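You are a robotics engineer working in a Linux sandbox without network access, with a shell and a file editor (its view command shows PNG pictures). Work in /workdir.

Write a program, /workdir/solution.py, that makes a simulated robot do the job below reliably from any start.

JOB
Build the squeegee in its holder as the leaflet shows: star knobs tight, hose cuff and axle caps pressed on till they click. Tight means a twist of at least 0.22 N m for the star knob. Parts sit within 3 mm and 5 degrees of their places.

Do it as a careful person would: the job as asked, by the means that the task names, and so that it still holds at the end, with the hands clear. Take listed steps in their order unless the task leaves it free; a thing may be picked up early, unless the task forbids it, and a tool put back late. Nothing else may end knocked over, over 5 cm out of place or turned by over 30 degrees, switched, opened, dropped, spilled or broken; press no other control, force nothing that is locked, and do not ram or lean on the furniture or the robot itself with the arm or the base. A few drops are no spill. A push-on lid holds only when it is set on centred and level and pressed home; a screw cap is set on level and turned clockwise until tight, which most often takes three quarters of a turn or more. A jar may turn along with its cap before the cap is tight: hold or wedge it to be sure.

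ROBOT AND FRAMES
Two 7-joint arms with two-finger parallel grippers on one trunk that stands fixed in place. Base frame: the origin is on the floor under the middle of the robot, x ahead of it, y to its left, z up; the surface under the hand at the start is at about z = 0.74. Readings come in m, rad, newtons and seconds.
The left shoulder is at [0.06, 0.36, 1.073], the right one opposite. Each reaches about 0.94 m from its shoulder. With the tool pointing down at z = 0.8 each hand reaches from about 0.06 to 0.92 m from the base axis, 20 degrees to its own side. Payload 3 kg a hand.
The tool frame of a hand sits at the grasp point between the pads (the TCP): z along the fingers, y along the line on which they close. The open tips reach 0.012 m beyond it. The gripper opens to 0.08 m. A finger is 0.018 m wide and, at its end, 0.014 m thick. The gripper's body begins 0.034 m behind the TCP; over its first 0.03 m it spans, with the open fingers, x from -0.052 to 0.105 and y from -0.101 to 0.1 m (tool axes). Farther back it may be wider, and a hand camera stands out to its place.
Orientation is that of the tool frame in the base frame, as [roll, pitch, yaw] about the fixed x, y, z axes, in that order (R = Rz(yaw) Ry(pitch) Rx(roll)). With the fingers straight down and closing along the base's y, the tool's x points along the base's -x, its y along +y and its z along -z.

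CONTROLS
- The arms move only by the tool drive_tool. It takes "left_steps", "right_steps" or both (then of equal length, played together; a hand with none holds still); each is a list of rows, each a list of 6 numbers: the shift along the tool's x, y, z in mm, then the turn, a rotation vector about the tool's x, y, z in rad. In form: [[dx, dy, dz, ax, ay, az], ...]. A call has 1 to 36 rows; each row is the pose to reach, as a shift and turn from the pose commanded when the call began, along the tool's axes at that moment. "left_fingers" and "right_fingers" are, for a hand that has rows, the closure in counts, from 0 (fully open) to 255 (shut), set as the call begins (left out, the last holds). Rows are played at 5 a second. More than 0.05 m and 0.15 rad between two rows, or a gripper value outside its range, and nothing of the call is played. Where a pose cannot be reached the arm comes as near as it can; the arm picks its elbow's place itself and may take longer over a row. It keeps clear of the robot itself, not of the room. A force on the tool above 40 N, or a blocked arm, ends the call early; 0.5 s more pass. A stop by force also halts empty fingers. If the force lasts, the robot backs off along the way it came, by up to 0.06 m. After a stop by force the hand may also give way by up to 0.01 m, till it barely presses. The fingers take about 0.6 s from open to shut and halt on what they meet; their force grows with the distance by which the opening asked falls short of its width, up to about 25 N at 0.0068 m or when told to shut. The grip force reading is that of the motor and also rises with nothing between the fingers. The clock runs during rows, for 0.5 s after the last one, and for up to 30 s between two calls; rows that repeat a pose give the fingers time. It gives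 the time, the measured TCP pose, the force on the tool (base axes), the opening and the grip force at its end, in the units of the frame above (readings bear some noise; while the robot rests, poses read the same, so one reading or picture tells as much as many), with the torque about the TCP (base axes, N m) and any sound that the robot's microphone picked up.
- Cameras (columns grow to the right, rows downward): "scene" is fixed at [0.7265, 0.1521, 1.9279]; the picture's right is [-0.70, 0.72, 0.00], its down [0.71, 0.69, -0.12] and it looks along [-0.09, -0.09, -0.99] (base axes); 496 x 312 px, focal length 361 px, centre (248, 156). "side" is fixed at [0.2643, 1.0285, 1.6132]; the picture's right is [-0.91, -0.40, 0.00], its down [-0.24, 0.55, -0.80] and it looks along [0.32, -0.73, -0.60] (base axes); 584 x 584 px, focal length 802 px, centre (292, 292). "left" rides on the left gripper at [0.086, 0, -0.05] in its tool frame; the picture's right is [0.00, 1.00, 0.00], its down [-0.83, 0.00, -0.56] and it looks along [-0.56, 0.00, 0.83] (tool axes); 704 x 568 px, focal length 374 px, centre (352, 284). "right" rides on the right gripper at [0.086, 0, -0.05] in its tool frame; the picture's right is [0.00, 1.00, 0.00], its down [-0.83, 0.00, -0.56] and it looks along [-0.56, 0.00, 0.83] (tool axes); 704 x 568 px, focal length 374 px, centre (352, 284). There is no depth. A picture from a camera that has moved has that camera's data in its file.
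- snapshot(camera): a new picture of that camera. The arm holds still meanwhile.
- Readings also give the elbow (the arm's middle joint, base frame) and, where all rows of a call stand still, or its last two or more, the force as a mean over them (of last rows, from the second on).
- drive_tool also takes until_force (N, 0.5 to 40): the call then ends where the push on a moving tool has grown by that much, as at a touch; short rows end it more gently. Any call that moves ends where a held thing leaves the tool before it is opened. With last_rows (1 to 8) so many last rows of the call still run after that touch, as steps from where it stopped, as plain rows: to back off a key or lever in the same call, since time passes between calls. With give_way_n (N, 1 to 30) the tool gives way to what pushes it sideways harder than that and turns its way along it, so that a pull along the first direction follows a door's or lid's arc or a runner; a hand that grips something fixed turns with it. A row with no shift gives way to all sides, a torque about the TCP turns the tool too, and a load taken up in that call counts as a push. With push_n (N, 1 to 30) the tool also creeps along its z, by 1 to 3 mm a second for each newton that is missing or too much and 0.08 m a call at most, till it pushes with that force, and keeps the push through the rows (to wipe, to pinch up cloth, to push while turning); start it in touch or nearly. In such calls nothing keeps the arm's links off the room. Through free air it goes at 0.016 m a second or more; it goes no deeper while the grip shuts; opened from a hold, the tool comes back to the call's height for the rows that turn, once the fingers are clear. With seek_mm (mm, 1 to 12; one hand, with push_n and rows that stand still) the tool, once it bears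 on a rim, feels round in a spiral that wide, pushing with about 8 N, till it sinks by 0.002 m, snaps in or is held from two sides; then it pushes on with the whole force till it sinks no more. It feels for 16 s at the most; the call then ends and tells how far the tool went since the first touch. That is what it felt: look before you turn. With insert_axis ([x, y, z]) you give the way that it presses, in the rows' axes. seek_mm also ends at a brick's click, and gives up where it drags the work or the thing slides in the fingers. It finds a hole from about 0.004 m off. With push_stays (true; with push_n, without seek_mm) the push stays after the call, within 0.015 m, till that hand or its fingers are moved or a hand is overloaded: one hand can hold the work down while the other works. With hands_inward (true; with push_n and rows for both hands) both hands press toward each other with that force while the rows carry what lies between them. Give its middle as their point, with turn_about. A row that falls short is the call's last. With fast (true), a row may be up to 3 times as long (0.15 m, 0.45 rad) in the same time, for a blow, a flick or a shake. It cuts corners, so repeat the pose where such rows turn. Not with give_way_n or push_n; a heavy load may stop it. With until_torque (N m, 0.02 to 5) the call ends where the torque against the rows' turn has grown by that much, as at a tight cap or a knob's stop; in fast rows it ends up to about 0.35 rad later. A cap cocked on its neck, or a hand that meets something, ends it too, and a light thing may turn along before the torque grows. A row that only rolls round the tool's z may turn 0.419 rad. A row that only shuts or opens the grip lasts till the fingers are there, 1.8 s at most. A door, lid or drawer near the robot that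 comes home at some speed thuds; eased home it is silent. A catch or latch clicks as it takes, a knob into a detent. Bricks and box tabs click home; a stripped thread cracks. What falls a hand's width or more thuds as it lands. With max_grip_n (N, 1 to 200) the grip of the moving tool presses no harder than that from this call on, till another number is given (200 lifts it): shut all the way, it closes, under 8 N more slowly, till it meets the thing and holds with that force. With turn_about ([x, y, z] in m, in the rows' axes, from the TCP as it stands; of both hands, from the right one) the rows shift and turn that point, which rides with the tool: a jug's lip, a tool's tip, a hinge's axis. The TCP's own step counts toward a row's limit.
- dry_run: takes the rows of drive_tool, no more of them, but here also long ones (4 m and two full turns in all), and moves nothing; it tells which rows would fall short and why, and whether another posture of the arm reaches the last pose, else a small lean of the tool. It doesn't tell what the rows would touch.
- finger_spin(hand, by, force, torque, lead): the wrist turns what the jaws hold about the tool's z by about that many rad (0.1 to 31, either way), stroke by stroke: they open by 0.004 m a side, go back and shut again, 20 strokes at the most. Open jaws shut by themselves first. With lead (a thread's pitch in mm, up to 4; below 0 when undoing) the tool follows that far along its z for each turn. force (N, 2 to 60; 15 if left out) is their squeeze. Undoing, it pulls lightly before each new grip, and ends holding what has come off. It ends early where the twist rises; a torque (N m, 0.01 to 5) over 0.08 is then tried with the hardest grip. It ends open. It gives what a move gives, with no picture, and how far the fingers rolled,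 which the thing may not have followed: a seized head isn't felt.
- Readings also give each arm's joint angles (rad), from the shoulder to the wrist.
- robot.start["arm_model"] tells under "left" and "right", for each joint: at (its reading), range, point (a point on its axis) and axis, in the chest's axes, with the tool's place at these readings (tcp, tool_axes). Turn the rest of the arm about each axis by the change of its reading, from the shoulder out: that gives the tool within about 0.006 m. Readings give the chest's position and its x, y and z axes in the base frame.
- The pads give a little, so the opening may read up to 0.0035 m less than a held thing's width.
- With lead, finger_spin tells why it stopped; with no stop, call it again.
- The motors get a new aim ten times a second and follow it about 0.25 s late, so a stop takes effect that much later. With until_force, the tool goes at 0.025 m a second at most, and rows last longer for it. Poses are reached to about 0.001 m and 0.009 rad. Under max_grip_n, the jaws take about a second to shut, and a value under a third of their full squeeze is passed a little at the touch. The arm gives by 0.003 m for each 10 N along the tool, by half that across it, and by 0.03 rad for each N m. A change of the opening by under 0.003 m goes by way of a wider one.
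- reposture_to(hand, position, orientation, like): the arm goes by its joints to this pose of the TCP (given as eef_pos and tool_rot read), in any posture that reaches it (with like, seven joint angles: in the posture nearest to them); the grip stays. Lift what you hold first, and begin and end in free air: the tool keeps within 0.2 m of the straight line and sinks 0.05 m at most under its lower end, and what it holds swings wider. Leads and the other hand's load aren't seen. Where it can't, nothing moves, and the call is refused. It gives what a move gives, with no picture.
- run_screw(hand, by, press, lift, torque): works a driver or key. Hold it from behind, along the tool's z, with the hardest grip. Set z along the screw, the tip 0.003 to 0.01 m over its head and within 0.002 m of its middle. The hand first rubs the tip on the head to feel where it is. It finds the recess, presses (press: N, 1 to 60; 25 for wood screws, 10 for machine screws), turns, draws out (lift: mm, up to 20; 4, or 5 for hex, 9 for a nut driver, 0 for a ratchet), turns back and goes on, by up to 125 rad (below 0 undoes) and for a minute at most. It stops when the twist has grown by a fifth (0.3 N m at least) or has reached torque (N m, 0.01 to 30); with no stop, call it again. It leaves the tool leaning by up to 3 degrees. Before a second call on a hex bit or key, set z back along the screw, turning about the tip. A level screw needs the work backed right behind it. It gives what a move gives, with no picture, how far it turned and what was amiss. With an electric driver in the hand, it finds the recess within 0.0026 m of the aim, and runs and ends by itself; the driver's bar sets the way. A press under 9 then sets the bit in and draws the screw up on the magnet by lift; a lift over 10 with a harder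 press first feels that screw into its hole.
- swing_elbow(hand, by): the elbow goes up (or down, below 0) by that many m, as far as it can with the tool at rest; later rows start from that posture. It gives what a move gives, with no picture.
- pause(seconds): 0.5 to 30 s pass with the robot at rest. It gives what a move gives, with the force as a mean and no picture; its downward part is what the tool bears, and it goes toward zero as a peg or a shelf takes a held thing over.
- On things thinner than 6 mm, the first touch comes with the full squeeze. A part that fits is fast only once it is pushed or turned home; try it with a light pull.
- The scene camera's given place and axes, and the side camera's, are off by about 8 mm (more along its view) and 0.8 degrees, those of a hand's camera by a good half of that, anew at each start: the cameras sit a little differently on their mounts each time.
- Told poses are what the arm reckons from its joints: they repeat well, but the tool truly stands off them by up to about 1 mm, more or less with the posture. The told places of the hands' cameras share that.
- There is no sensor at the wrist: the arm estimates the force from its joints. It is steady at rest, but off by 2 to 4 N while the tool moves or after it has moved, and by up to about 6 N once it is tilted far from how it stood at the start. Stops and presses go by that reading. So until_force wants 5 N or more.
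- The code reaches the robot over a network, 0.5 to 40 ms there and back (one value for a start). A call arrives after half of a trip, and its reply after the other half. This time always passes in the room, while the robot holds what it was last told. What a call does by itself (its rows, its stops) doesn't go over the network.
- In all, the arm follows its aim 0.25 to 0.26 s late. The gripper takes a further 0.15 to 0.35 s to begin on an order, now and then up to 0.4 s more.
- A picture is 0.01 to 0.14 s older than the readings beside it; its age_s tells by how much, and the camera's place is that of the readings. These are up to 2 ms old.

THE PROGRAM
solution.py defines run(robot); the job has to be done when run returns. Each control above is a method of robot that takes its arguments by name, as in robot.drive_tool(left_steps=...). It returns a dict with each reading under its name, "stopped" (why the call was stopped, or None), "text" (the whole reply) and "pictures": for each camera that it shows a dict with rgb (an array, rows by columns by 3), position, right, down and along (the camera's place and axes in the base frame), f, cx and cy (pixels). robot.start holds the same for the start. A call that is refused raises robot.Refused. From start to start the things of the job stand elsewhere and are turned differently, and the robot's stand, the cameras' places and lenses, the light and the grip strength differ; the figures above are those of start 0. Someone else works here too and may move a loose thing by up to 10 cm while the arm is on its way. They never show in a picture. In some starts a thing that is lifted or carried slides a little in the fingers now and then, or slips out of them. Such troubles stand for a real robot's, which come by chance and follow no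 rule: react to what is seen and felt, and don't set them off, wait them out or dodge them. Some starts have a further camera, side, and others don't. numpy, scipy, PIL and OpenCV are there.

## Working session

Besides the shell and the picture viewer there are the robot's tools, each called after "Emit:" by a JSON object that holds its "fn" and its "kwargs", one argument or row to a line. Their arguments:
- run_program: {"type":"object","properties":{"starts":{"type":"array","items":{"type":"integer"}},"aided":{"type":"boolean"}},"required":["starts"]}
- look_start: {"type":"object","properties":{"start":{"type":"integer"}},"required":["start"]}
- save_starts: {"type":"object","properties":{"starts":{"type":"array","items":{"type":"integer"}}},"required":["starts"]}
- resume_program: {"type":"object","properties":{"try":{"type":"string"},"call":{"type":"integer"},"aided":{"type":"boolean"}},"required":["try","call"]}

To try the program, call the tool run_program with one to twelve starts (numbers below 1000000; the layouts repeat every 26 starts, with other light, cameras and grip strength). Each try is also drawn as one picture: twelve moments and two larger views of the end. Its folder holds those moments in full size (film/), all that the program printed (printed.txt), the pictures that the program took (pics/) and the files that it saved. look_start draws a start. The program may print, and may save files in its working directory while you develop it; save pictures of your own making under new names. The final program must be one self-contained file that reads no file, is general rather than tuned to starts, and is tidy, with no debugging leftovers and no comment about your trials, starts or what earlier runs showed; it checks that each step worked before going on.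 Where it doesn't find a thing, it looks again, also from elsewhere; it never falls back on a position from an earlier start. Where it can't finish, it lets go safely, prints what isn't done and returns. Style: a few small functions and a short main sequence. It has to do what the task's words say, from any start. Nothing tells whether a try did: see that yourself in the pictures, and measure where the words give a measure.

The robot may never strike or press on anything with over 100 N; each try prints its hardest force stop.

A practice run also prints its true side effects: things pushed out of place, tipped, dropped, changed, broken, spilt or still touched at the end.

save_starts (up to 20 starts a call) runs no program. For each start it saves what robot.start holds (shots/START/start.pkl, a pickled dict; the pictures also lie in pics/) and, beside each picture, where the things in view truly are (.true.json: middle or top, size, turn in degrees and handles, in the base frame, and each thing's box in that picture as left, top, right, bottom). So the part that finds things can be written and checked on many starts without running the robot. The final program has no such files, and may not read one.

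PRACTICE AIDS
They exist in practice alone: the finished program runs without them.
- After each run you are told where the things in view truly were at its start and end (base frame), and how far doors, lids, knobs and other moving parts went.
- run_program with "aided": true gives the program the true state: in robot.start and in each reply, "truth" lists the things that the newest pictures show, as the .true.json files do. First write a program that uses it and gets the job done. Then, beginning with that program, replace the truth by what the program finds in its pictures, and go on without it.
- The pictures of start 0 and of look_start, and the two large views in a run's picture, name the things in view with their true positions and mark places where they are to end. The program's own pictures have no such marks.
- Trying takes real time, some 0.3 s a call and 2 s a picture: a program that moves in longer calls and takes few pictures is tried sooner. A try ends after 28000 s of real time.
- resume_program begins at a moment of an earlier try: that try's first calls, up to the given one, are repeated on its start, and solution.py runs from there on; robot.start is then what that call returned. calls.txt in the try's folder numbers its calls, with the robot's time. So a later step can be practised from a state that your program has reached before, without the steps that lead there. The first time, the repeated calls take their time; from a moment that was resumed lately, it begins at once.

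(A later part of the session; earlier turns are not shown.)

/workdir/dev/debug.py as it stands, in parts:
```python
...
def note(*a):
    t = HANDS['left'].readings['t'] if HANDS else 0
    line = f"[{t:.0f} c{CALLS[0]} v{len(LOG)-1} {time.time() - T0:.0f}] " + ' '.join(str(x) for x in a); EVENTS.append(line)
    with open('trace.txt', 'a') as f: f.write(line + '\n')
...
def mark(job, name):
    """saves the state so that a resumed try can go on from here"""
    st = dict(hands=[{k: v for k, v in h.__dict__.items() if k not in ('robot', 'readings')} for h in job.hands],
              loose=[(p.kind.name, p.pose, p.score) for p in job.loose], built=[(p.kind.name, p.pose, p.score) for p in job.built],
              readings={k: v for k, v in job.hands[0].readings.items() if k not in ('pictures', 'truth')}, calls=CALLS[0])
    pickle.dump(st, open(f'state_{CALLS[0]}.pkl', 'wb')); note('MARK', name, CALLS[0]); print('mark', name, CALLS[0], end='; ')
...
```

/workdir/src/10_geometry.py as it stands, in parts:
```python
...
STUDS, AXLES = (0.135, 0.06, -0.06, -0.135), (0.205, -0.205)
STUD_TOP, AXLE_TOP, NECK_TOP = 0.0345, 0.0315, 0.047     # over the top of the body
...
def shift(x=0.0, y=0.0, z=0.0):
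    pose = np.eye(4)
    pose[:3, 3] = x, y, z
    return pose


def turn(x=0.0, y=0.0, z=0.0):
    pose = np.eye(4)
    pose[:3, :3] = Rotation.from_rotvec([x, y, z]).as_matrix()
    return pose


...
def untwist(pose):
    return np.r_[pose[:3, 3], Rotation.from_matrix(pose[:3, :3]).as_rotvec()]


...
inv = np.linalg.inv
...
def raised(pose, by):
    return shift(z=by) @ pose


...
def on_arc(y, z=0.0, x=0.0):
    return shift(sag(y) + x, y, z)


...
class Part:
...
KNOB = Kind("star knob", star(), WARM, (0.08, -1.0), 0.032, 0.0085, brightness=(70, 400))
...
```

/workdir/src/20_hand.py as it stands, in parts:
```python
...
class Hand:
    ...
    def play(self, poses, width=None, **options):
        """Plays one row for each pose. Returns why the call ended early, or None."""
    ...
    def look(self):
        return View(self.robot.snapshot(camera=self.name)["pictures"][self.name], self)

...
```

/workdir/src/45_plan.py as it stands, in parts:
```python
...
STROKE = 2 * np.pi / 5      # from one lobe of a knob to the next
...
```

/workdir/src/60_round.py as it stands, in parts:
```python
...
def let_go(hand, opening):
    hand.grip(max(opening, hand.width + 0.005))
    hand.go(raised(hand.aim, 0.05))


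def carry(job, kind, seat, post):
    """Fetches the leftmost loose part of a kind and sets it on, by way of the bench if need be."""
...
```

```bash
cd /workdir; cat src/40_survey.py src/45_plan.py
```

```text
# ---------------------------------------------------------------- finding things

class Job:
    """The two hands, the parts that lie loose on the bench and those that are built in."""

    def __init__(self, robot):
        readings = dict(robot.start)
        self.hands = [Hand(robot, name, readings) for name in ("left", "right")]
        self.loose = []
        self.built = []         # poses in the body's frame

    def use(self, hand):
        """Takes the other hand out of the way."""
        for other in self.hands:
            if other is not hand:
                other.park()
        return hand

    def beside_body(self):
        """The hand on whose side the body stands."""
        return self.use(self.hands[0 if self.hands[0].body[1, 3] > -0.02 else 1])

    def look_at_bench(self, hand):
        view = hand.look()
        view.hide(BODY_PIECES, hand.body)
        for part in self.built:
            view.hide(part.kind.pieces, hand.body @ part.pose)
        return view

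    def notice(self, view, kinds):
        """Brings the list of loose parts up to date with a view."""
        seen = []
        for part in sorted((part for kind in kinds for part in spot(view, kind)), key=lambda part: -part.score):
            if not any(same(part, other) for other in seen):
                seen.append(part)
        for part in seen:
            rivals = [other for other in self.loose if same(part, other)]
            if all(other.kind is part.kind or other.score < part.score for other in rivals):
                self.loose = [other for other in self.loose if other not in rivals] + [part]


def same(part, other):
    if part.kind in ROUND and other.kind in ROUND:
        return distance(part.pose, other.pose) < 0.7 * (part.kind.radius + other.kind.radius)
    return part.kind is other.kind


def overlook(hand, spot, yaw, pitch, span):
    """The tool pose from which the camera looks at a spot from this far away."""
    pose = tool((0, 0, 0), yaw, pitch)
    sight = apply(pose, [0.086, 0, -0.05]) + span * apply(pose, [-0.38, 0, 0.925])
    return within_reach(hand, shift(*(np.asarray(spot) - sight)) @ pose)


def within_reach(hand, pose):
    for _ in range(60):
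        if not hand.reaches(pose):
            pose = shift(*0.01 * (hand.shoulder - pose[:3, 3]) * [1, 1, 0]) @ pose
    return pose


def learn_body(hand):
    """Looks at the body from several sides to calibrate the hand's camera."""
    side = hand.side
    hand.travel(overlook(hand, (0.8, side * 0.08, TABLE + PLATE), -side * np.pi, 0.4, 0.3), width=0.08)
    views = [hand.look()]
    body, _ = find_body(views[0])
    for y, yaw, lean, height in ((0.05, 0, -0.3, 0.12), (0.12, np.pi / 2, 0, 0.1), (0.12, np.pi, 0.45, 0.085)):
        hand.go(within_reach(hand, tool(apply(body, [-0.02, side * y, height]), -side * yaw, lean)), settle=3)
        views.append(hand.look())
    calibrate(hand, views)


def scan(job, hand, x, y, span=0.36):
    """Looks down at a place on the bench and notes the small parts there."""
    job.use(hand).travel(overlook(hand, (x, y, TABLE), -hand.side * np.pi, 0.4, span), width=0.08)
    job.notice(job.look_at_bench(hand), ROUND)


def survey(job):
    for hand in job.hands[::-1]:
        learn_body(job.use(hand))
        for y in (0.13, 0.45):
            scan(job, hand, 0.79, hand.side * y + 0.7 * hand.body[1, 3])


def find_arc(job, hand, kind):
    """Looks for a strip or the cover, from more than one place if need be."""
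    for x, y, span in ((0.69, 0.0, 0.34), (0.74, 0.12, 0.4), (0.66, -0.1, 0.4)):
        place = (x, hand.body[1, 3] + hand.side * y, TABLE)
        hand.travel(overlook(hand, place, -hand.side * np.pi, 0.4, span), width=0.08)
        for part in spot(job.look_at_bench(hand), kind):
            return part
    raise Setback(f"the {kind.name} was not found")


# ---------------------------------------------------------------- choosing a grip

LEANS = np.arange(0.1, 0.81, 0.1)
YAWS = np.arange(-12, 13) * np.pi / 12
STROKE = 2 * np.pi / 5      # from one lobe of a knob to the next


def hand_points(opening):
    """Points on the underside of a hand, in the tool frame."""
    a = opening * 500
    slabs = [(-9, 9, a, a + 13.5, z) for z in (12, 3, -6)] + [(-10, 10, a + 8, a + 20, -14), (-10, 10, a + 8, a + 27, -22)]
    slabs += [(-16, 16, 0, 101, -34), (-21, 21, 0, 101, -50), (-30, 30, 0, 101, -66), (-52, -30, 0, 16, -44),
              (72, 105, 0, 20, -47)]
    return np.array([(x, side * y, z) for x0, x1, y0, y1, z in slabs for side in (-1, 1)
                     for x in np.linspace(x0, x1, 5) for y in np.linspace(y0, y1, int((y1 - y0) / 6) + 2)]) / 1000


def columns(pose, radius, top, half_length=0.0):
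    """Upright columns (x, y, radius, top) that cover a round thing or an arc."""
    span = max(half_length - radius, 0)
    y = np.linspace(-span, span, int(span / 0.005) + 1)
    return [(*point[:2], radius, point[2]) for point in apply(pose, np.c_[sag(y), y, top + 0 * y])]


def obstacles(job, hand, but=None):
    body = hand.body
    found = columns(body, 0.032, 0, 0.225) + columns(body, 0.043, -0.042, 0.2)
    for y, radius, top in POSTS:
        found += columns(body @ on_arc(y), radius, top)
    for part in job.loose + [Part(part.kind, body @ part.pose) for part in job.built]:
        kind = part.kind
        if part is not but:
            found += (columns(part.pose, kind.radius, kind.height) if kind in ROUND
                      else columns(part.pose, kind.grip_width / 2, kind.height, 0.17))
    return np.array(found)


def clearance(points, pose, things):
    """The least gap between a hand and the things; passing just over one counts as 4 mm."""
    points = apply(pose, points)
    things = things[np.linalg.norm(things[:, :2] - pose[:2, 3], axis=1) < 0.17]
    points = points[points[:, 2] < things[:, 3].max(initial=0) + 0.01]
    beside = np.linalg.norm(points[:, None, :2] - things[:, :2], axis=-1) - things[:, 2]
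    return np.maximum(beside, points[:, 2:] - things[:, 3] + 0.004).min(initial=0.014)


def round_grip(kind, place, yaw, lean):
    """The tool pose with the middle of the pads on the axis of a part that stands at this place."""
    height = kind.grip_height + 0.009 * (np.cos(lean) + abs(np.sin(lean)))
    return tool(place[:3, 3] + [0, 0, height], yaw, lean) @ shift(z=-0.003)


@dataclass
class Stance:
    cost: float
    pose: np.ndarray = None
    opening: float = 0.0
    drop: float = 0.0


def best_stance(hand, kind, place, things, lean, yaws, options):
    """The best way to have the fingers round a part; options are (play, drop, cost)."""
    best, facing = Stance(np.inf), hand.facing(place[:3, 3])
    poses = [(round_grip(kind, place, facing + yaw, lean), 0.3 * (1 - np.cos(yaw))) for yaw in yaws]
    poses = [(pose, cost) for pose, cost in poses if hand.reaches(pose)]
    for play, drop, extra in options:
        points = hand_points(kind.grip_width + play)
        for pose, cost in poses:
            if cost + extra < best.cost:
                gap = clearance(points, raised(pose, drop), things)
                cost += extra + 150 * max(0.0045 - gap, 0) + 600 * max(0.002 - gap, 0)
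                if cost < best.cost:
                    best = Stance(cost, raised(pose, drop), kind.grip_width + play, drop)
    return best


def pick_stance(hand, part, things, lean):
    yaws = YAWS
    if part.kind is KNOB:
        yaws = heading(part.pose) - np.pi / 2 - hand.facing(part.pose[:3, 3]) + np.arange(10) * np.pi / 5
    return best_stance(hand, part.kind, part.pose, things, lean, yaws, [(0.016, 0, 0), (0.008, 0, 0.3)])


def put_stance(hand, kind, place, things, lean):
    drops, yaws = (0,) if kind in (KNOB, CUFF, CAP) else (0, 0.004, 0.008, 0.012), YAWS
    if kind is KNOB and place[2, 3] > TABLE:
        facing = hand.facing(place[:3, 3])
        yaws = [yaw for yaw in np.arange(0, 1.3, 0.05) if hand.reaches(round_grip(kind, place, facing + yaw - STROKE, lean))]
    return best_stance(hand, kind, place, things, lean, yaws, [(0.006, drop, 60 * drop) for drop in drops])


def plan_carry(job, part, place_for):
    """The hand and the lean with which a part is best carried, and what that costs."""
    plans = []
    for hand in job.hands:
        things = obstacles(job, hand, part)
        for lean in LEANS:
            cost = lean + pick_stance(hand, part, things, lean).cost
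            if cost < min((plan[0] for plan in plans), default=np.inf):
                plans.append((cost + put_stance(hand, part.kind, place_for(hand), things, lean).cost, hand, lean))
    return min(plans, key=lambda plan: plan[0], default=(np.inf, None, None))


def free_place(job, but=None):
    """The emptiest place on the bench that both hands reach."""
    things = obstacles(job, job.hands[0], but)
    places = [shift(x, y, TABLE) for x in np.arange(0.61, 0.69, 0.02) for y in np.arange(-0.1, 0.11, 0.02)]
    return max(places, key=lambda place: np.min(np.linalg.norm(things[:, :2] - place[:2, 3], axis=1) - things[:, 2]))
```

```bash
cd /workdir; cat src/50_arcs.py src/60_round.py; cat dev/debug.py dev/t3.py res.sh build.sh tools/tr.sh; ls runs; ls dev tools
```

```text
# ---------------------------------------------------------------- the strips and the cover

IN_FINGERS = (0.005, 0.0004, 0.003, 0.04, 0.05, 0.008)      # spread of a long part, along the tool's axes
OVER_NECK = NECK_TOP + 0.012


def arc_grip(hand, y, z, depth, lean=0.0, roll=0.0):
    """The tool's pose in an arc's frame, closing across it with the camera toward its end."""
    y *= hand.side
    return (on_arc(y, z) @ turn(z=-np.arcsin(y / ARC)) @ turn(y=-roll)
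            @ tool((0, 0, 0), -hand.side * np.pi / 2, lean) @ shift(z=-depth))


def pick_arc(job, hand, part, grip, opening, squeeze=200):
    """Looks at a long part from close by, grips it and checks the grip."""
    hand.travel(within_reach(hand, part.pose @ arc_grip(hand, 0.098, part.kind.height + 0.07, 0)), width=0.08)
    part = measure(job.look_at_bench(hand), part.kind, part.pose)
    if part.score < 0.35:
        raise Setback(f"the {part.kind.name} is not where it was")
    hand.go(raised(part.pose @ grip, 0.07), raised(part.pose @ grip, 0.025), width=opening)
    if hand.feel(part.pose @ grip):
        raise Setback(f"the fingers struck the {part.kind.name}")
    hand.grip(0, squeeze)
    if not -0.004 < hand.width - part.kind.grip_width < 0.006:
        raise Setback(f"the fingers missed the {part.kind.name}")
    return inv(hand.pose) @ part.pose


def in_fingers(hand, view, kind, held, spread):
    """Measures how a part sits in the fingers."""
    part = measure(view, kind, hand.pose @ held, spread, hand.pose)
    if part.score < 0.1:
        raise Setback(f"the {kind.name} is not seen in the fingers")
    return inv(hand.pose) @ part.pose


def body_beside(view, hand, part):
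    """Measures the body again, in the view that shows the held part."""
    view.hide(part.kind.pieces, part.pose)
    pose, support = fit(view, None, hand.body, (0.001, 0.001, 0.0003, 0, 0, 0.004), reaches=(4, 2), edges=slot_edges)
    return pose if support > 0.35 else hand.body


def fit_strip(job, kind, slot):
    hand = job.beside_body()
    seat = shift(slot, 0, -0.04)
    grip, short, squeeze = arc_grip(hand, 0.098, 0.0445, 0.008), 0.001, 200
    if not hand.reaches(hand.body @ seat @ grip):
        grip, short, squeeze = arc_grip(hand, 0.098, 0.0445, 0.0092, roll=0.7), 0.016, 12
    held = pick_arc(job, hand, find_arc(job, hand, kind), grip, 0.03, squeeze)
    nose_down = turn(x=-0.03 * hand.side)
    hand.travel(raised(hand.body @ seat @ nose_down @ inv(held), 0.052), height=TABLE + PLATE + OVER_NECK + 0.055, pace=0.03)
    view = hand.look()
    held = in_fingers(hand, view, kind, held, IN_FINGERS)
    goal = body_beside(view, hand, Part(kind, hand.pose @ held)) @ seat
    note("held", mm(held @ grip), "off", mm(inv(goal) @ hand.pose @ held))
    hand.trim(raised(goal @ nose_down @ inv(held), 0.048))
    if hand.feel(raised(hand.aim, -0.018), raised(goal @ inv(held), 0.02), raised(goal @ inv(held), short), pace=0.003):
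        note("stopped short", mm(inv(goal) @ hand.pose @ held))
    hand.grip(hand.width + 0.008)
    hand.go(raised(hand.aim, 0.05))
    view = hand.look()
    head = Kind(kind.name, STRIP[18:], kind.contrast, kind.hue, 0)
    part = measure(view, head, goal, (0.001, 0.002, 0.02, 0.1, 0.02, 0.004))
    note("seated", part.score, mm(inv(goal) @ part.pose))
    job.built.append(Part(kind, seat))


def draw_cover(hand, cover):
    """Draws the cover clear of the body with one finger in its middle hole."""
    pose = tool(cover.pose[:3, 3] + [0, 0, 0.0045], 0, -0.2, hand.side * 0.12) @ shift(0, hand.side * 0.0468, -0.012)
    hand.travel(raised(pose, 0.02), width=0.08)
    if not hand.feel(pose):
        hand.feel(shift(hand.body[0, 3] - 0.155 - cover.pose[0, 3]) @ pose, force=15, pace=0.005)
    hand.go(raised(hand.aim, 0.03), settle=0)


def fit_cover(job):
    hand = job.beside_body()
    cover = find_arc(job, hand, COVER)
    if cover.pose[0, 3] > hand.body[0, 3] - 0.138:
        draw_cover(hand, cover)
        cover = find_arc(job, hand, COVER)
    seat = shift(z=0.009)
    grips = [arc_grip(hand, 0, 0.0005 + 0.009 * (np.cos(lean) - np.sin(lean)), 0.003, lean) for lean in (0, -0.12, -0.24, -0.35)]
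    tilt, grip = next((tilt, grip) for tilt in np.arange(0, 0.6, 0.02) for grip in grips
                      if hand.reaches(hand.body @ shift(z=0.009 if tilt < 0.07 else 0.034) @ turn(y=-tilt) @ grip))
    held = pick_arc(job, hand, cover, grip, 0.075)
    goal = hand.body @ seat @ turn(y=-tilt)
    hand.travel(raised(goal @ inv(held), OVER_NECK - 0.009), height=TRAVEL - 0.03, pace=0.03)
    mark(job, "cover hover")
    held = in_fingers(hand, hand.look(), COVER, held, (0.0005, 0.0004, 0.001, 0.03, 0.1, 0.008))
    note("held", mm(held @ grip), "tilt", tilt)
    hand.trim(raised(goal @ inv(held), NECK_TOP - 0.003))
    if hand.feel(raised(goal @ inv(held), 0 if tilt < 0.07 else 0.025), pace=0.002):
        note("stopped short", mm(inv(goal) @ hand.pose @ held))
    hand.look()
    hand.grip(0.07)
    hand.go(raised(hand.aim, 0.05))
    hand.look()
    job.built.append(Part(COVER, seat))


# ---------------------------------------------------------------- the round parts

def pick_round(job, hand, part, lean):
    """Looks at a round part from close by, grips it and checks the grip. Returns how it is held."""
    kind = part.kind
    stance = pick_stance(hand, part, obstacles(job, hand, part), lean)
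    job.use(hand).travel(raised(stance.pose, 0.045), width=stance.opening)
    view = job.look_at_bench(hand)
    job.loose.remove(part)
    part = measure(view, kind, part.pose)
    if part.score < 0.3:
        raise Setback(f"a {kind.name} is not where it was")
    part.pose = at_height(part.pose, TABLE)
    stance = pick_stance(hand, part, obstacles(job, hand), lean)
    if stance.pose is None:
        raise Setback(f"a {kind.name} is out of reach")
    hand.trim(raised(stance.pose, kind.height - kind.grip_height + 0.004), width=stance.opening)
    if hand.feel(stance.pose) and hand.pose[2, 3] > stance.pose[2, 3] + 0.003:
        raise Setback(f"the fingers struck something by the {kind.name}")
    hand.grip(0, kind.squeeze)
    if abs(hand.width - kind.grip_width) > 0.005:
        raise Setback(f"the fingers missed the {kind.name}")
    held = inv(hand.pose) @ part.pose
    offset = 0.0016 * np.cos(5 * heading(inv(part.pose) @ hand.pose @ turn(z=np.pi / 2))) if kind is KNOB else 0
    return shift(y=-offset - held[1, 3]) @ held


def holding_at(pose, held, place):
    """The tool pose, turned as the given one, that brings the held part's foot to a place."""
    return shift(*(place[:3, 3] - (pose @ held)[:3, 3])) @ pose


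def set_on(job, hand, kind, held, lean, seat, post):
    """Brings the held part over a post of this height and lowers it to its seat."""
    place = hand.body @ seat
    stance = put_stance(hand, kind, place, obstacles(job, hand), lean)
    rise = post - seat[2, 3]
    hand.travel(raised(stance.pose, rise + 0.012), pace=0.035)
    before = held
    held = in_fingers(hand, hand.look(), kind, held, (0.002, 0.0004, 0.001, 0.005, 0.02, 0.02))
    note("held", mm(held @ inv(before)), "cost", round(stance.cost, 2), "drop", stance.drop, "lean", lean)
    goal = holding_at(stance.pose, held, place)
    hand.trim(raised(goal, rise + 0.003))
    for _ in range(3):
        met = hand.feel(raised(hand.aim, goal[2, 3] + stance.drop - hand.aim[2, 3]), pace=0.002)
        note("down", met, mm(inv(place) @ hand.pose @ held)[:3])
        if not met or hand.pose[2, 3] < goal[2, 3] + stance.drop + 0.002:
            break
        hand.seek()
        if kind is KNOB:
            break
    return held, stance


def let_go(hand, opening):
    hand.grip(max(opening, hand.width + 0.005))
    hand.go(raised(hand.aim, 0.05))


def carry(job, kind, seat, post):
    """Fetches the leftmost loose part of a kind and sets it on, by way of the bench if need be."""
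    for _ in range(2):
        part = max((part for part in job.loose if part.kind is kind), key=lambda part: part.pose[1, 3])
        cost, hand, lean = plan_carry(job, part, lambda hand: hand.body @ seat)
        note("plan", kind.name, np.round(part.pose[:2, 3], 3), round(cost, 2), hand and hand.name, lean)
        if cost < 2.5:
            break
        place = free_place(job, part)
        cost, hand, lean = plan_carry(job, part, lambda hand: place)
        note("relay", np.round(place[:2, 3], 3), round(cost, 2), hand and hand.name, lean)
        held = pick_round(job, hand, part, lean)
        stance = put_stance(hand, kind, place, obstacles(job, hand), lean)
        hand.travel(raised(stance.pose, 0.008), pace=0.035)
        hand.feel(raised(stance.pose, -0.001), pace=0.002)
        job.loose.append(Part(kind, at_height(hand.pose @ held, TABLE), part.score))
        let_go(hand, stance.opening)
    held = pick_round(job, hand, part, lean)
    return hand, lean, *set_on(job, hand, kind, held, lean, seat, post)


def fit_loose(job, kind, seat, post):
    """Sets on a part that only has to rest on its seat."""
    hand, lean, held, stance = carry(job, kind, seat, post)
    let_go(hand, stance.opening)
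    part = measure(hand.look(), kind, hand.body @ seat, (0.001, 0.001, 0.005, 0.01, 0.01, 0.2))
    note("seated", round(part.score, 2), mm(inv(hand.body @ seat) @ part.pose))
    job.built.append(Part(kind, seat))


# ======== dev hooks
import pickle, time, traceback
np.set_printoptions(precision=4, suppress=True, linewidth=200)
LOG = []; EVENTS = []; VERBOSE = [False]; HANDS = {}
def note(*a):
    t = HANDS['left'].readings['t'] if HANDS else 0
    line = f"[{t:.0f} c{CALLS[0]} v{len(LOG)-1} {time.time() - T0:.0f}] " + ' '.join(str(x) for x in a); EVENTS.append(line)
    with open('trace.txt', 'a') as f: f.write(line + '\n')
CALLS = [0]; T0 = time.time()
def mm(p): return np.round(untwist(p) * 1000, 1).tolist()
_init = Hand.__init__
def _i(self, robot, name, readings):
    _init(self, robot, name, readings); HANDS[name] = self
Hand.__init__ = _i
def _look(self):
    CALLS[0] += 1
    pic = self.robot.snapshot(camera=self.name)["pictures"][self.name]
    v = View(pic, self); v.index = len(LOG)
    import inspect
    LOG.append(dict({k: x for k, x in pic.items() if k != 'rgb'}, jpg=cv2.imencode('.png', pic['rgb'])[1] if SAVE_PICS else None, cam=self.name, tcp=self.pose, width=self.width, gain=self.gain, mount=self.mount, body=self.body, fits=[], tag=inspect.stack()[1].function, t=self.readings['t']))
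    return v
SAVE_PICS = False
Hand.look = _look
_fit = fit
def fit(view, kind, pose, *a, **k):
    r = _fit(view, kind, pose, *a, **k)
    if hasattr(view, 'index'):
        LOG[view.index]['fits'].append((kind.name if kind else 'body', pose, r[0], r[1]))
        if kind is None: note('  fit', kind.name if kind else 'body', 'sup %.2f' % r[1], 'at', np.round(r[0][:3, 3], 4).tolist(), 'moved', mm(inv(pose) @ r[0]))
    return r
_play = Hand.play
def _p(self, poses, width=None, **o):
    CALLS[0] += 1
    import inspect
    e = _play(self, poses, width, **dict(o))
    r = self.readings
    extra = ' | '.join(l for l in r['text'].split('\n') if not l.startswith(('t:', 'left_', 'right_', 'chest', 'left j', 'right j')))
    who = '>'.join(f.function for f in inspect.stack()[1:3][::-1])
    o = {k: v for k, v in o.items() if k != 'insert_axis'}
    note(self.name[0], who, len(poses), 'w>%.4f' % width if width is not None else '', o or '', 'p', self.read('eef_pos').tolist(), 'miss', np.round(np.r_[self.pose[:3, 3] - poses[-1][:3, 3], untwist(self.pose @ inv(poses[-1]))[3:]] * 1000, 1).tolist(), 'F', self.read('ft_force').tolist(), 'T', self.read('ft_torque').tolist(), 'w', self.width, float(self.read('grip_force')), extra)
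    return e
Hand.play = _p
_measure = measure
def measure(view, kind, *a, **k):
    n = len(LOG[view.index]['fits']) if hasattr(view, 'index') else 0
    p = _measure(view, kind, *a, **k)
    if hasattr(view, 'index'):
        LOG[view.index]['fits'][n:] = [(kind.name, a[0], p.pose, p.score)]
    return p
def dump():
    pickle.dump(LOG, open('log.pkl', 'wb'))
_run = run
def run(robot):
    t0 = time.time()
    try: _run(robot)
    except Exception: 
        note(traceback.format_exc()); print(traceback.format_exc()[-600:])
    dump(); print('real s', round(time.time() - t0), 'cpu', round(time.process_time()))
ALL_KINDS = {k.name: k for k in (PLAIN, NOTCHED, COVER) + ROUND}
def mark(job, name):
    """saves the state so that a resumed try can go on from here"""
    st = dict(hands=[{k: v for k, v in h.__dict__.items() if k not in ('robot', 'readings')} for h in job.hands],
              loose=[(p.kind.name, p.pose, p.score) for p in job.loose], built=[(p.kind.name, p.pose, p.score) for p in job.built],
              readings={k: v for k, v in job.hands[0].readings.items() if k not in ('pictures', 'truth')}, calls=CALLS[0])
    pickle.dump(st, open(f'state_{CALLS[0]}.pkl', 'wb')); note('MARK', name, CALLS[0]); print('mark', name, CALLS[0], end='; ')
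def restore(robot, path):
    import base64; st = pickle.loads(base64.b64decode(path)); job = Job.__new__(Job); job.hands = []
    for d in st['hands']:
        h = Hand.__new__(Hand); h.__dict__.update(d); h.robot = robot; h.readings = st['readings']; h.readings.update({k: v for k, v in robot.start.items() if k in h.readings}); h.aim = h.pose if distance(h.aim, h.pose) > 0.0015 else h.aim; job.hands.append(h); HANDS[h.name] = h
    job.loose, job.built = ([Part(ALL_KINDS[n], p, s) for n, p, s in st[k]] for k in ('loose', 'built')); CALLS[0] = st['calls']
    return job


def run(robot):
    job = Job(robot)
    survey(job)
    note([(p.kind.name.split()[-1], *np.round(p.pose[:2, 3] * 1000).astype(int).tolist(), round(float(p.score), 2)) for p in job.loose])
    mark(job, 'survey')
    fit_strip(job, PLAIN, -SLOT_OFFSET)
    mark(job, 'plain')
    fit_strip(job, NOTCHED, SLOT_OFFSET)
    mark(job, 'notched')
    fit_cover(job)
    mark(job, 'cover')
#!/bin/bash
# res.sh RUNDIR CALL 'code' : builds a solution that goes on from a mark
cd /workdir
python3 - "$1" "$2" "$3" <<'P'
import sys,pickle,base64
run,call,code=sys.argv[1:]
open('/tmp/r.py','w').write('\n\ndef run(robot):\n    job = restore(robot, "%s")\n'%base64.b64encode(open(f'runs/{run}/state_{call}.pkl','rb').read()).decode()+''.join('    '+l+'\n' for l in code.split('\n')))
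P
./build.sh /tmp/r.py
#!/bin/bash
cd /workdir
if [ "$1" = final ]; then cat src/*.py > solution.py
elif [ -z "$1" ]; then cat src/*.py dev/debug.py > solution.py
else cat src/*.py "$@" dev/debug.py > solution.py; fi
python3 -m py_compile solution.py
#!/bin/bash
# tools/tr.sh RUNDIR [from-call] : compact trace
d=$(ls -d /workdir/runs/$(printf %03d $1 2>/dev/null)_* 2>/dev/null | head -1); [ -d /workdir/runs/$1 ] && d=/workdir/runs/$1
awk -v a=${2:-0} -v b=${3:-99999} '{c=substr($2,2)+0; if ($1 !~ /^\[/ || (c>=a && c<=b)) print}' $d/trace.txt | sed -e 's/np.float64//g' -e 's/, /,/g' | cut -c1-${W:-260}
003_start0
004_start0
005_start0
006_start0
007_start0
007_start13
008_start0
009_start0
009_start13
010_start0
010_start13
011_start13
012_start13
013_start13
014_start13
dev:
debug.py
e1.py
e2.py
e3.py
e4.py
lib0.py
t1.py
t2.py
t3.py

tools:
ba.py
edge.py
geo.py
m.py
meas.py
off.py
sheet.py
tr.sh
```

```bash
cd /workdir; W=300 tools/tr.sh 013_start13 | tail -60; ls runs/013_start13 runs/013_start13/pics | head -50
```

```text
[285 c157 v1] l set_on>seek 2  {'push_n': 10,'seek_mm': 4} p [0.8701,0.1333,0.8484] miss [0.8,-0.4,0.2,2.4,3.0,7.6] F [-4.2,0.4,1.7] T [-0.03,-0.18,-0.14] w 0.0336 36.0 the left tool went since the first touch: [0.0009,-0.0002,0.0001] | stopped in row 2 (left hand): it sank and bears again,or is hel
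[285 c157 v1] MARK knob on 157
[288 c159 v2] l run>run 11  {'until_torque': 0.3} p [0.8696,0.1354,0.848] miss [-0.4,0.6,0.8,-7.4,4.1,-1.9] F [-3.0,2.3,4.3] T [-0.16,0.33,-0.22] w 0.0336 36.7 
[288 c159 v2] stroke 0 None [0.1,-0.6,7.2,2.3,3.8,-314.7]
[292 c160 v2] l run>run 13 w>0.0420  p [0.8703,0.1332,0.8467] miss [0.2,-0.1,-0.7,-5.3,1.0,-1.6] F [-2.1,0.5,0.7] T [0.01,-0.1,-0.07] w 0.0415 0.1 
[294 c161 v2] l run>grip 1 w>0.0000 {'max_grip_n': 200} p [0.8701,0.1338,0.8472] miss [0.0,0.5,-0.2,-4.2,-0.6,-1.6] F [-2.9,0.9,0.8] T [-0.01,-0.1,-0.04] w 0.0336 35.1 
[296 c162 v2] l run>run 11  {'until_torque': 0.3} p [0.8699,0.135,0.8467] miss [-0.1,0.2,-0.2,-6.0,3.1,-1.2] F [-1.2,0.5,1.8] T [0.0,0.13,-0.17] w 0.0336 35.4 
[296 c162 v2] stroke 1 None [0.5,-1.0,5.9,3.9,3.0,-313.9]
[300 c163 v2] l run>run 13 w>0.0420  p [0.8703,0.1331,0.8462] miss [0.2,-0.2,-1.0,-1.2,1.6,-4.0] F [-2.2,0.7,0.5] T [-0.09,0.03,-0.13] w 0.0415 0.1 
[302 c164 v2] l run>grip 1 w>0.0000 {'max_grip_n': 200} p [0.8703,0.1337,0.8463] miss [0.2,0.4,-0.9,-4.2,-0.6,0.4] F [-3.7,0.7,0.9] T [-0.01,-0.06,-0.07] w 0.0338 35.7 
[304 c165 v2] l run>run 11  {'until_torque': 0.3} p [0.8698,0.1346,0.8459] miss [-0.2,-0.2,-0.8,-4.5,3.2,1.3] F [0.0,-0.6,2.3] T [0.04,0.11,-0.16] w 0.0338 35.6 
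[304 c165 v2] stroke 2 None [0.4,-1.3,5.1,5.3,3.4,-311.5]
[308 c166 v2] l run>run 13 w>0.0420  p [0.8702,0.1332,0.8459] miss [0.1,-0.1,-1.0,-8.7,2.3,2.6] F [-1.2,-1.1,1.4] T [0.07,-0.02,-0.09] w 0.0418 0.0 
[309 c167 v2] l run>grip 1 w>0.0000 {'max_grip_n': 200} p [0.8701,0.1332,0.846] miss [0.0,-0.1,-0.9,-0.1,4.9,1.2] F [-4.7,0.7,1.6] T [0.07,-0.03,-0.14] w 0.0339 35.4 
[312 c168 v2] l run>run 11  {'until_torque': 0.3} p [0.8697,0.135,0.8457] miss [-0.3,0.2,-0.7,-3.2,-1.4,-1.1] F [-5.1,2.1,2.4] T [-0.09,0.11,-0.15] w 0.0339 36.0 
[312 c168 v2] stroke 3 None [0.4,-0.9,4.9,7.3,-0.9,-313.9]
[316 c169 v2] l run>run 13 w>0.0420  p [0.8707,0.1331,0.846] miss [0.6,-0.2,-0.7,-5.9,1.9,-0.5] F [-0.2,-0.1,1.2] T [-0.01,0.13,-0.2] w 0.0418 0.0 
[318 c170 v2] l run>grip 1 w>0.0000 {'max_grip_n': 200} p [0.8703,0.1337,0.8456] miss [0.2,0.4,-1.0,-3.9,2.1,0.2] F [-2.0,-0.3,1.2] T [0.06,0.02,-0.2] w 0.0338 35.7 
[320 c171 v2] l run>run 11  {'until_torque': 0.3} p [0.87,0.1345,0.8456] miss [-0.0,-0.3,-0.6,-2.4,3.0,-3.9] F [-1.4,1.2,0.2] T [-0.04,-0.19,-0.15] w 0.0338 35.9 
[320 c171 v2] stroke 4 None [0.6,-1.4,4.8,7.5,3.5,-316.7]
[324 c172 v2] l run>run 13 w>0.0420  p [0.8708,0.1327,0.8458] miss [0.7,-0.6,-0.6,-0.0,0.0,0.0] F [-0.8,0.0,1.2] T [-0.01,0.11,-0.1] w 0.0417 0.0 
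[326 c173 v2] l run>grip 1 w>0.0000 {'max_grip_n': 200} p [0.8703,0.1336,0.8457] miss [0.2,0.3,-0.7,-1.9,1.1,0.6] F [-2.9,0.4,1.7] T [0.01,0.01,-0.06] w 0.0336 35.7 
[328 c174 v2] l run>run 11  {'until_torque': 0.3} p [0.8702,0.1347,0.8456] miss [0.2,-0.1,-0.3,-3.0,2.2,-1.9] F [-4.3,2.6,2.4] T [-0.06,0.19,-0.05] w 0.0336 35.9 
[328 c174 v2] stroke 5 None [0.8,-1.2,4.8,7.0,2.6,-314.7]
[332 c175 v2] l run>run 13 w>0.0420  p [0.8704,0.1328,0.8454] miss [0.3,-0.5,-0.8,-5.6,-1.6,-4.3] F [-0.1,0.7,0.5] T [-0.06,0.14,-0.14] w 0.0415 0.0 
[334 c176 v2] l run>grip 1 w>0.0000 {'max_grip_n': 200} p [0.8702,0.1338,0.8455] miss [0.1,0.5,-0.7,-3.0,-2.2,-3.6] F [-2.4,2.1,0.8] T [0.02,0.06,-0.12] w 0.0336 35.6 
[337 c177 v2] l run>run 11  {'until_torque': 0.3} p [0.8701,0.1347,0.8453] miss [0.1,-0.1,-0.3,-7.5,4.1,0.1] F [-4.6,3.0,1.7] T [-0.36,0.17,-0.1] w 0.0336 36.2 
[337 c177 v2] stroke 6 None [0.6,-1.3,4.5,2.3,3.8,-312.7]
[341 c178 v2] l run>run 13 w>0.0420  p [0.8702,0.1325,0.845] miss [0.1,-0.8,-0.9,-7.7,-0.7,-0.8] F [-1.9,0.3,0.0] T [0.1,0.03,-0.13] w 0.0415 0.1 
[343 c179 v2] l run>grip 1 w>0.0000 {'max_grip_n': 200} p [0.8703,0.1338,0.8453] miss [0.2,0.5,-0.6,-5.8,-1.8,-0.4] F [-3.5,1.0,0.3] T [0.2,-0.03,-0.13] w 0.0338 35.6 
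[345 c180 v2] l run>run 11  {'until_torque': 0.3} p [0.8702,0.1344,0.8452] miss [0.2,-0.4,-0.2,-5.5,0.3,-3.3] F [-4.6,1.6,1.2] T [-0.14,0.04,-0.1] w 0.0338 36.2 
[345 c180 v2] stroke 7 None [0.8,-1.6,4.4,4.8,0.3,-316.1]
[349 c181 v2] l run>run 13 w>0.0420  p [0.8704,0.1326,0.8449] miss [0.3,-0.7,-0.8,-0.9,-1.9,1.2] F [-0.3,0.1,-0.4] T [-0.01,0.13,-0.12] w 0.0418 0.1 
[350 c182 v2] l run>grip 1 w>0.0000 {'max_grip_n': 200} p [0.8703,0.1338,0.8449] miss [0.2,0.5,-0.8,-3.9,2.1,2.2] F [-2.4,0.0,1.0] T [-0.01,0.07,-0.04] w 0.0339 35.7 
[353 c183 v2] l run>run 11  {'until_torque': 0.3} p [0.8702,0.1345,0.8449] miss [0.2,-0.3,-0.3,-5.2,2.5,2.2] F [-2.3,0.6,2.3] T [-0.11,0.05,-0.25] w 0.0339 36.1 
[353 c183 v2] stroke 8 None [0.8,-1.4,4.1,4.7,2.6,-310.5]
[357 c184 v2] l run>run 13 w>0.0420  p [0.871,0.1332,0.8456] miss [0.9,-0.1,0.2,-2.1,-0.3,4.2] F [-1.0,-0.8,0.9] T [0.12,0.07,-0.05] w 0.0418 0.1 
[358 c185 v2] l run>grip 1 w>0.0000 {'max_grip_n': 200} p [0.8702,0.1337,0.8448] miss [0.1,0.4,-0.6,1.9,-1.1,3.4] F [-3.5,1.0,0.7] T [0.26,-0.1,-0.07] w 0.0338 36.3 
[361 c186 v2] l run>run 11  {'until_torque': 0.3} p [0.8703,0.1347,0.8448] miss [0.3,-0.1,-0.1,0.0,-0.0,-0.4] F [-2.8,2.8,2.1] T [0.02,0.26,-0.2] w 0.0338 35.9 
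[361 c186 v2] stroke 9 None [0.9,-1.1,4.0,10.3,0.9,-313.1]
[365 c187 v2] l run>run 13 w>0.0420  p [0.8712,0.1328,0.8451] miss [1.1,-0.5,-0.1,-1.5,-1.1,2.2] F [-2.1,0.7,-0.1] T [-0.04,-0.11,-0.12] w 0.0418 0.1 
[367 c188 v2] l run>grip 1 w>0.0000 {'max_grip_n': 200} p [0.8707,0.1341,0.845] miss [0.6,0.8,-0.2,2.7,-0.5,2.8] F [-3.9,2.0,0.6] T [0.09,-0.27,-0.14] w 0.0334 35.8 
[370 c189 v2] l run>run 11  {'until_torque': 0.3} p [0.8702,0.1343,0.8449] miss [0.2,-0.5,0.2,-7.5,-0.7,-2.8] F [-1.3,0.4,0.1] T [-0.1,-0.01,-0.01] w 0.0334 36.2 
[370 c189 v2] stroke 10 None [0.9,-1.7,4.1,2.9,-1.0,-315.5]
[373 c190 v2] l run>run 13 w>0.0420  p [0.8712,0.133,0.8446] miss [1.1,-0.3,-0.3,-0.9,-1.9,4.2] F [-1.4,-0.1,-0.2] T [-0.05,-0.07,-0.17] w 0.0415 0.0 
[375 c191 v2] l run>grip 1 w>0.0000 {'max_grip_n': 200} p [0.8709,0.1339,0.8445] miss [0.8,0.6,-0.4,-0.9,-1.9,-0.8] F [-2.4,2.2,1.7] T [0.13,0.07,-0.07] w 0.0338 36.0 
[378 c192 v2] l run>run 11  {'until_torque': 0.3} p [0.8705,0.1344,0.8443] miss [0.5,-0.4,-0.1,-5.6,0.4,-0.4] F [-1.0,2.5,1.9] T [-0.56,0.26,-0.19] w 0.0338 35.8 
[378 c192 v2] stroke 11 None [1.1,-1.6,3.5,4.7,0.4,-313.1]
[381 c193 v2] l run>run 13 w>0.0420  p [0.8704,0.1335,0.8436] miss [0.3,0.2,-1.0,-1.5,-1.1,6.2] F [0.4,-0.1,1.2] T [0.0,0.15,-0.09] w 0.0417 0.1 
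[383 c194 v2] l run>grip 1 w>0.0000 {'max_grip_n': 200} p [0.8715,0.1344,0.8454] miss [1.4,1.1,0.8,1.8,-2.4,3.0] F [-3.9,2.5,3.2] T [0.07,-0.1,-0.16] w 0.0339 35.4 
[386 c195 v2] l run>run 11  {'until_torque': 0.3} p [0.871,0.1339,0.8452] miss [1.0,-0.9,1.0,-6.5,-2.7,-1.9] F [0.5,-1.1,4.0] T [0.11,0.14,-0.08] w 0.0339 35.9 
[386 c195 v2] stroke 12 None [1.7,-2.1,4.4,4.3,-2.8,-314.7]
[389 c196 v2] l run>run 13 w>0.0420  p [0.871,0.1331,0.8439] miss [0.9,-0.2,-0.5,-4.9,-1.1,3.1] F [-1.6,0.7,1.0] T [-0.06,-0.06,-0.05] w 0.0418 0.2 
[391 c197 v2] l run>grip 1 w>0.0000 {'max_grip_n': 200} p [0.8709,0.134,0.8437] miss [0.8,0.7,-0.7,-3.0,-2.2,3.4] F [-3.1,2.8,1.4] T [0.01,-0.22,-0.09] w 0.0339 35.9 
[394 c198 v2] l run>run 11  {'until_torque': 0.3} p [0.8706,0.1342,0.8435] miss [0.6,-0.6,-0.4,-4.8,4.7,0.8] F [-2.0,2.7,1.1] T [-0.3,0.27,-0.11] w 0.0339 36.7 
[394 c198 v2] stroke 13 None [1.1,-1.7,2.7,4.8,4.8,-311.9]
[398 c199 v2] l run>run 13 w>0.0420  p [0.8708,0.1326,0.8447] miss [0.7,-0.7,0.5,-2.4,-3.0,3.4] F [-0.9,0.5,-1.0] T [-0.08,0.05,-0.24] w 0.0418 0.0 
[399 c200 v2] l run>grip 1 w>0.0000 {'max_grip_n': 200} p [0.8706,0.1336,0.8437] miss [0.5,0.3,-0.5,3.4,0.0,1.2] F [-3.8,2.7,0.2] T [0.05,-0.19,-0.14] w 0.0338 35.6 
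[401 c202 v3] l let_go>grip 1 w>0.0450 {'max_grip_n': 200} p [0.8715,0.1326,0.8435] miss [1.4,-0.7,-0.7,-6.5,2.7,-0.5] F [-2.0,1.6,0.1] T [-0.26,-0.09,-0.22] w 0.0449 0.1 
[402 c203 v3] l let_go>go 4   p [0.8709,0.1331,0.8938] miss [0.8,-0.2,-0.4,-6.5,2.7,-0.5] F [-1.6,0.5,0.6] T [-0.03,0.04,-0.15] w 0.0449 0.0 
runs/013_start13:
calls.txt
film
film.png
log.pkl
pics
printed.txt
solution.py
state_157.pkl
trace.txt

runs/013_start13/pics:
179_right.json
179_right.png
183_left.json
183_left.png
188_left.json
188_left.png
194_left.json
194_left.png
243_left.json
243_left.png
246_left.json
246_left.png
```

View /workdir/start0/pics/000_side.png

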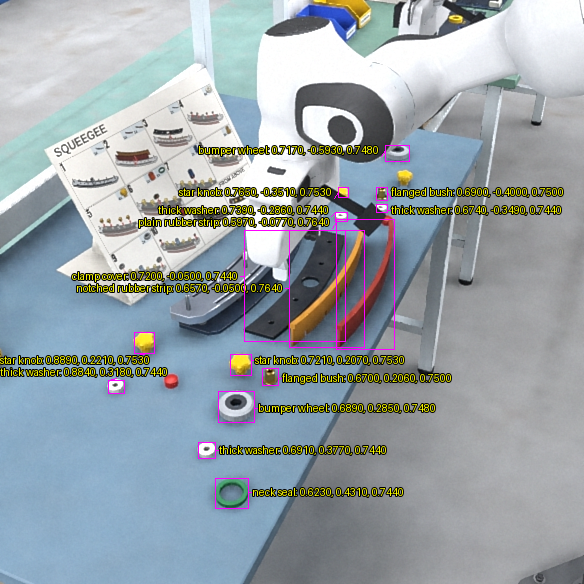

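```bash
cd /workdir; grep -n "def run" -A32 runs/013_start13/solution.py | cut -c1-220 | head -45; W=300 tools/tr.sh 013_start13 | head -22; cat runs/013_start13/calls.txt | sed -n 155,165p | cut -c1-200
```

```text
1035:def run(robot):
1036-    job = restore(robot, "gASVBCYAAAAAAAB9lCiMBWhhbmRzlF2UKH2UKIwEbmFtZZSMBGxlZnSUjARzaWRllEsBjAhzaG91bGRlcpSMFm51bXB5Ll9jb3JlLm11bHRpYXJyYXmUjAxfcmVjb25zdHJ1Y3SUk5SMBW51bXB5lIwHbmRhcnJheZSTlEsAhZRDAWKUh5RSlChLAUsDh
1037-    seat = on_arc(STUDS[0], 0.026)
1038-    hand, lean, held, stance = carry(job, KNOB, seat, STUD_TOP)
1039-    mark(job, "knob on")
1040-    hand.look()
1041-    axis = shift(*(hand.pose @ held)[:3, 3])
1042-    start = raised(hand.pose, -0.001)
1043-    for k in range(14):
1044-        rows = [axis @ turn(z=-a) @ inv(axis) @ raised(start, -0.00025 * (k + a / STROKE)) for a in np.linspace(0, STROKE, 11)]
1045-        e = hand.play(rows[1:] + rows[-1:], until_torque=0.3)
1046-        note("stroke", k, e and e[:60], mm(inv(hand.body @ seat) @ hand.pose @ held))
1047-        if e: break
1048-        hand.play(rows[-1:] * 3 + rows[-2::-1], 0.042)
1049-        hand.grip(0)
1050-    hand.look()
1051-    let_go(hand, 0.045)
1052-    hand.look()
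1053-
1054-
1055-# ======== dev hooks
1056-import pickle, time, traceback
1057-np.set_printoptions(precision=4, suppress=True, linewidth=200)
1058-LOG = []; EVENTS = []; VERBOSE = [False]; HANDS = {}
1059-def note(*a):
1060-    t = HANDS['left'].readings['t'] if HANDS else 0
1061-    line = f"[{t:.0f} c{CALLS[0]} v{len(LOG)-1}] " + ' '.join(str(x) for x in a); EVENTS.append(line)
1062-    with open('trace.txt', 'a') as f: f.write(line + '\n')
1063-CALLS = [0]
1064-def mm(p): return np.round(untwist(p) * 1000, 1).tolist()
1065-_init = Hand.__init__
1066-def _i(self, robot, name, readings):
1067-    _init(self, robot, name, readings); HANDS[name] = self
--
1100:def run(robot):
1101-    t0 = time.time()
1102-    try: _run(robot)
1103-    except Exception: 
1104-        note(traceback.format_exc()); print(traceback.format_exc()[-600:])
1105-    dump(); print('real s', round(time.time() - t0), 'cpu', round(time.process_time()))
1106-ALL_KINDS = {k.name: k for k in (PLAIN, NOTCHED, COVER) + ROUND}
1107-def mark(job, name):
1108-    """saves the state so that a resumed try can go on from here"""
1109-    st = dict(hands=[{k: v for k, v in h.__dict__.items() if k not in ('robot', 'readings')} for h in job.hands],
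1110-              loose=[(p.kind.name, p.pose, p.score) for p in job.loose], built=[(p.kind.name, p.pose, p.score) for p in job.built],
[276 c145 v-1] plan star knob [0.728 0.45 ] 0.51 left 0.4
[264 c146 v-1] r travel>go 16   p [0.5029,-0.4481,1.0207] miss [-7.0,12.2,0.7,-0.1,-7.0,-19.7] F [-0.8,-0.8,0.4] T [0.11,-0.12,-0.03] w 0.0298 0.1 
[267 c147 v-1] l travel>go 12 w>0.0480  p [0.7282,0.4497,0.8093] miss [1.1,-0.5,1.2,0.8,-1.9,1.0] F [-1.0,0.7,1.9] T [-0.13,0.09,-0.16] w 0.0479 0.0 
[267 c148 v0]   fit star knob sup 0.66 at [0.7283,0.4504,0.7399] moved [0.1,-0.1,-0.1,0.0,0.0,-9.6]
[267 c148 v0]   fit star knob sup 0.07 at [0.7273,0.4506,0.74] moved [-0.5,0.8,0.0,0.0,0.0,-120.1]
[267 c148 v0]   fit star knob sup 0.08 at [0.7275,0.4503,0.74] moved [-0.8,-0.1,0.0,0.0,0.0,104.8]
[269 c149 v0] l trim>go 3 w>0.0480  p [0.727,0.4501,0.7844] miss [-0.2,-0.1,-0.2,-0.5,-0.1,2.3] F [-0.6,0.0,1.9] T [0.02,0.08,-0.25] w 0.0479 0.1 
[270 c150 v0] l pick_round>feel 7  {'until_force': 6} p [0.7265,0.45,0.7629] miss [-0.7,-0.2,-0.2,-0.5,-0.1,2.3] F [-0.5,-0.7,4.5] T [-0.02,0.18,-0.01] w 0.0479 0.0 
[272 c151 v0] l pick_round>grip 1 w>0.0000 {'max_grip_n': 200} p [0.7265,0.45,0.7628] miss [-0.7,-0.2,-0.3,-0.5,-0.1,2.3] F [-0.5,-0.5,4.3] T [-0.04,0.17,0.01] w 0.0336 35.7 
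[276 c152 v0] l travel>go 19   p [0.8689,0.1346,0.8609] miss [-0.6,0.1,0.1,0.6,1.7,-1.1] F [-2.3,0.9,1.2] T [-0.05,-0.11,-0.15] w 0.0336 36.1 
[276 c153 v1]   fit star knob sup 0.54 at [0.8699,0.1353,0.8374] moved [-0.1,1.7,-0.7,4.6,4.2,-0.5]
[276 c153 v1]   fit star knob sup 0.06 at [0.8715,0.1344,0.8386] moved [0.0,-0.2,0.5,5.4,6.0,0.6]
[276 c153 v1]   fit star knob sup 0.06 at [0.8704,0.134,0.8373] moved [-1.0,0.0,-0.8,2.0,-8.9,-2.3]
[276 c153 v1] held [-0.7,-1.5,0.5,2.6,-5.4,1.6] cost 0.11 drop 0 lean 0.4
[278 c154 v1] l trim>go 3   p [0.8689,0.1346,0.8524] miss [-0.5,0.1,0.1,0.6,1.7,-3.1] F [-2.8,-0.3,1.5] T [0.02,-0.22,-0.11] w 0.0336 35.6 
[279 c155 v1] l set_on>trim 2   p [0.8689,0.1346,0.8525] miss [-0.9,0.3,0.3,1.2,3.3,-6.2] F [-3.1,-0.5,1.4] T [0.01,-0.26,-0.09] w 0.0336 35.5 
[280 c156 v1] l set_on>feel 7  {'until_force': 6} p [0.8693,0.1337,0.8482] miss [-0.5,-0.6,7.4,2.4,1.7,-6.2] F [-2.0,0.6,2.8] T [-0.1,0.0,0.02] w 0.0336 36.0 stopped in row 4 (left hand): the force on the tool changed by as much as was asked; the commanded pose now lies on the row's line,as far alon
[280 c156 v1] down True [-0.1,-0.7,7.4]
[285 c157 v1] l set_on>seek 2  {'push_n': 10,'seek_mm': 4} p [0.8701,0.1333,0.8484] miss [0.8,-0.4,0.2,2.4,3.0,7.6] F [-4.2,0.4,1.7] T [-0.03,-0.18,-0.14] w 0.0336 36.0 the left tool went since the first touch: [0.0009,-0.0002,0.0001] | stopped in row 2 (left hand): it sank and bears again,or is hel
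[285 c157 v1] MARK knob on 157
[288 c159 v2] l run>run 11  {'until_torque': 0.3} p [0.8696,0.1354,0.848] miss [-0.4,0.6,0.8,-7.4,4.1,-1.9] F [-3.0,2.3,4.3] T [-0.16,0.33,-0.22] w 0.0336 36.7 
[288 c159 v2] stroke 0 None [0.1,-0.6,7.2,2.3,3.8,-314.7]
155 278.6 s drive_tool
156 280.0 s drive_tool
157 285.0 s drive_tool
158 285.0 s snapshot
159 287.8 s drive_tool
160 292.0 s drive_tool
161 293.7 s drive_tool
162 296.4 s drive_tool
163 299.9 s drive_tool
164 301.6 s drive_tool
165 304.3 s drive_tool
```

```bash
cd /workdir; cat > /tmp/code.txt <<'E'
seat = on_arc(STUDS[0], 0.026)
hand, lean, held, stance = carry(job, KNOB, seat, STUD_TOP)
mark(job, "knob on")
axis = shift(*(hand.pose @ held)[:3, 3])
start = raised(hand.pose, -0.001)
def at(k, a): return axis @ turn(z=-a) @ inv(axis) @ raised(start, -min(0.00025 * (k + a / STROKE), 0.0065))
hits = 0
for k in range(42):
    fast = 10 <= k < 20
    rows = [at(k, a) for a in np.linspace(0, STROKE, 5 if fast else 10)]
    if fast: e = hand.play(rows[:1] * 3 + rows[1:] + rows[-1:], 0.029, fast=True)
    else: e = hand.play(rows[:1] * 3 + rows[1:], 0, until_torque=0.3)
    done = -untwist(hand.pose @ inv(start))[5]
    note("stroke", k, e and e[:160], round(done, 3))
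    if e:
        hits += 1
        hand.play([hand.aim] * 3)
        if hits == 3: break
    hand.play([hand.aim] * 2 + [at(k + 1, a) for a in np.linspace(done, 0, 4)[1:]], 0.042, fast=True)
hand.look()
let_go(hand, 0.045)
hand.look()
job.built.append(Part(KNOB, seat))
mark(job, "knob 1")
E
./res.sh 012_start13 145 "$(cat /tmp/code.txt)"
```

```text
(no output)
```

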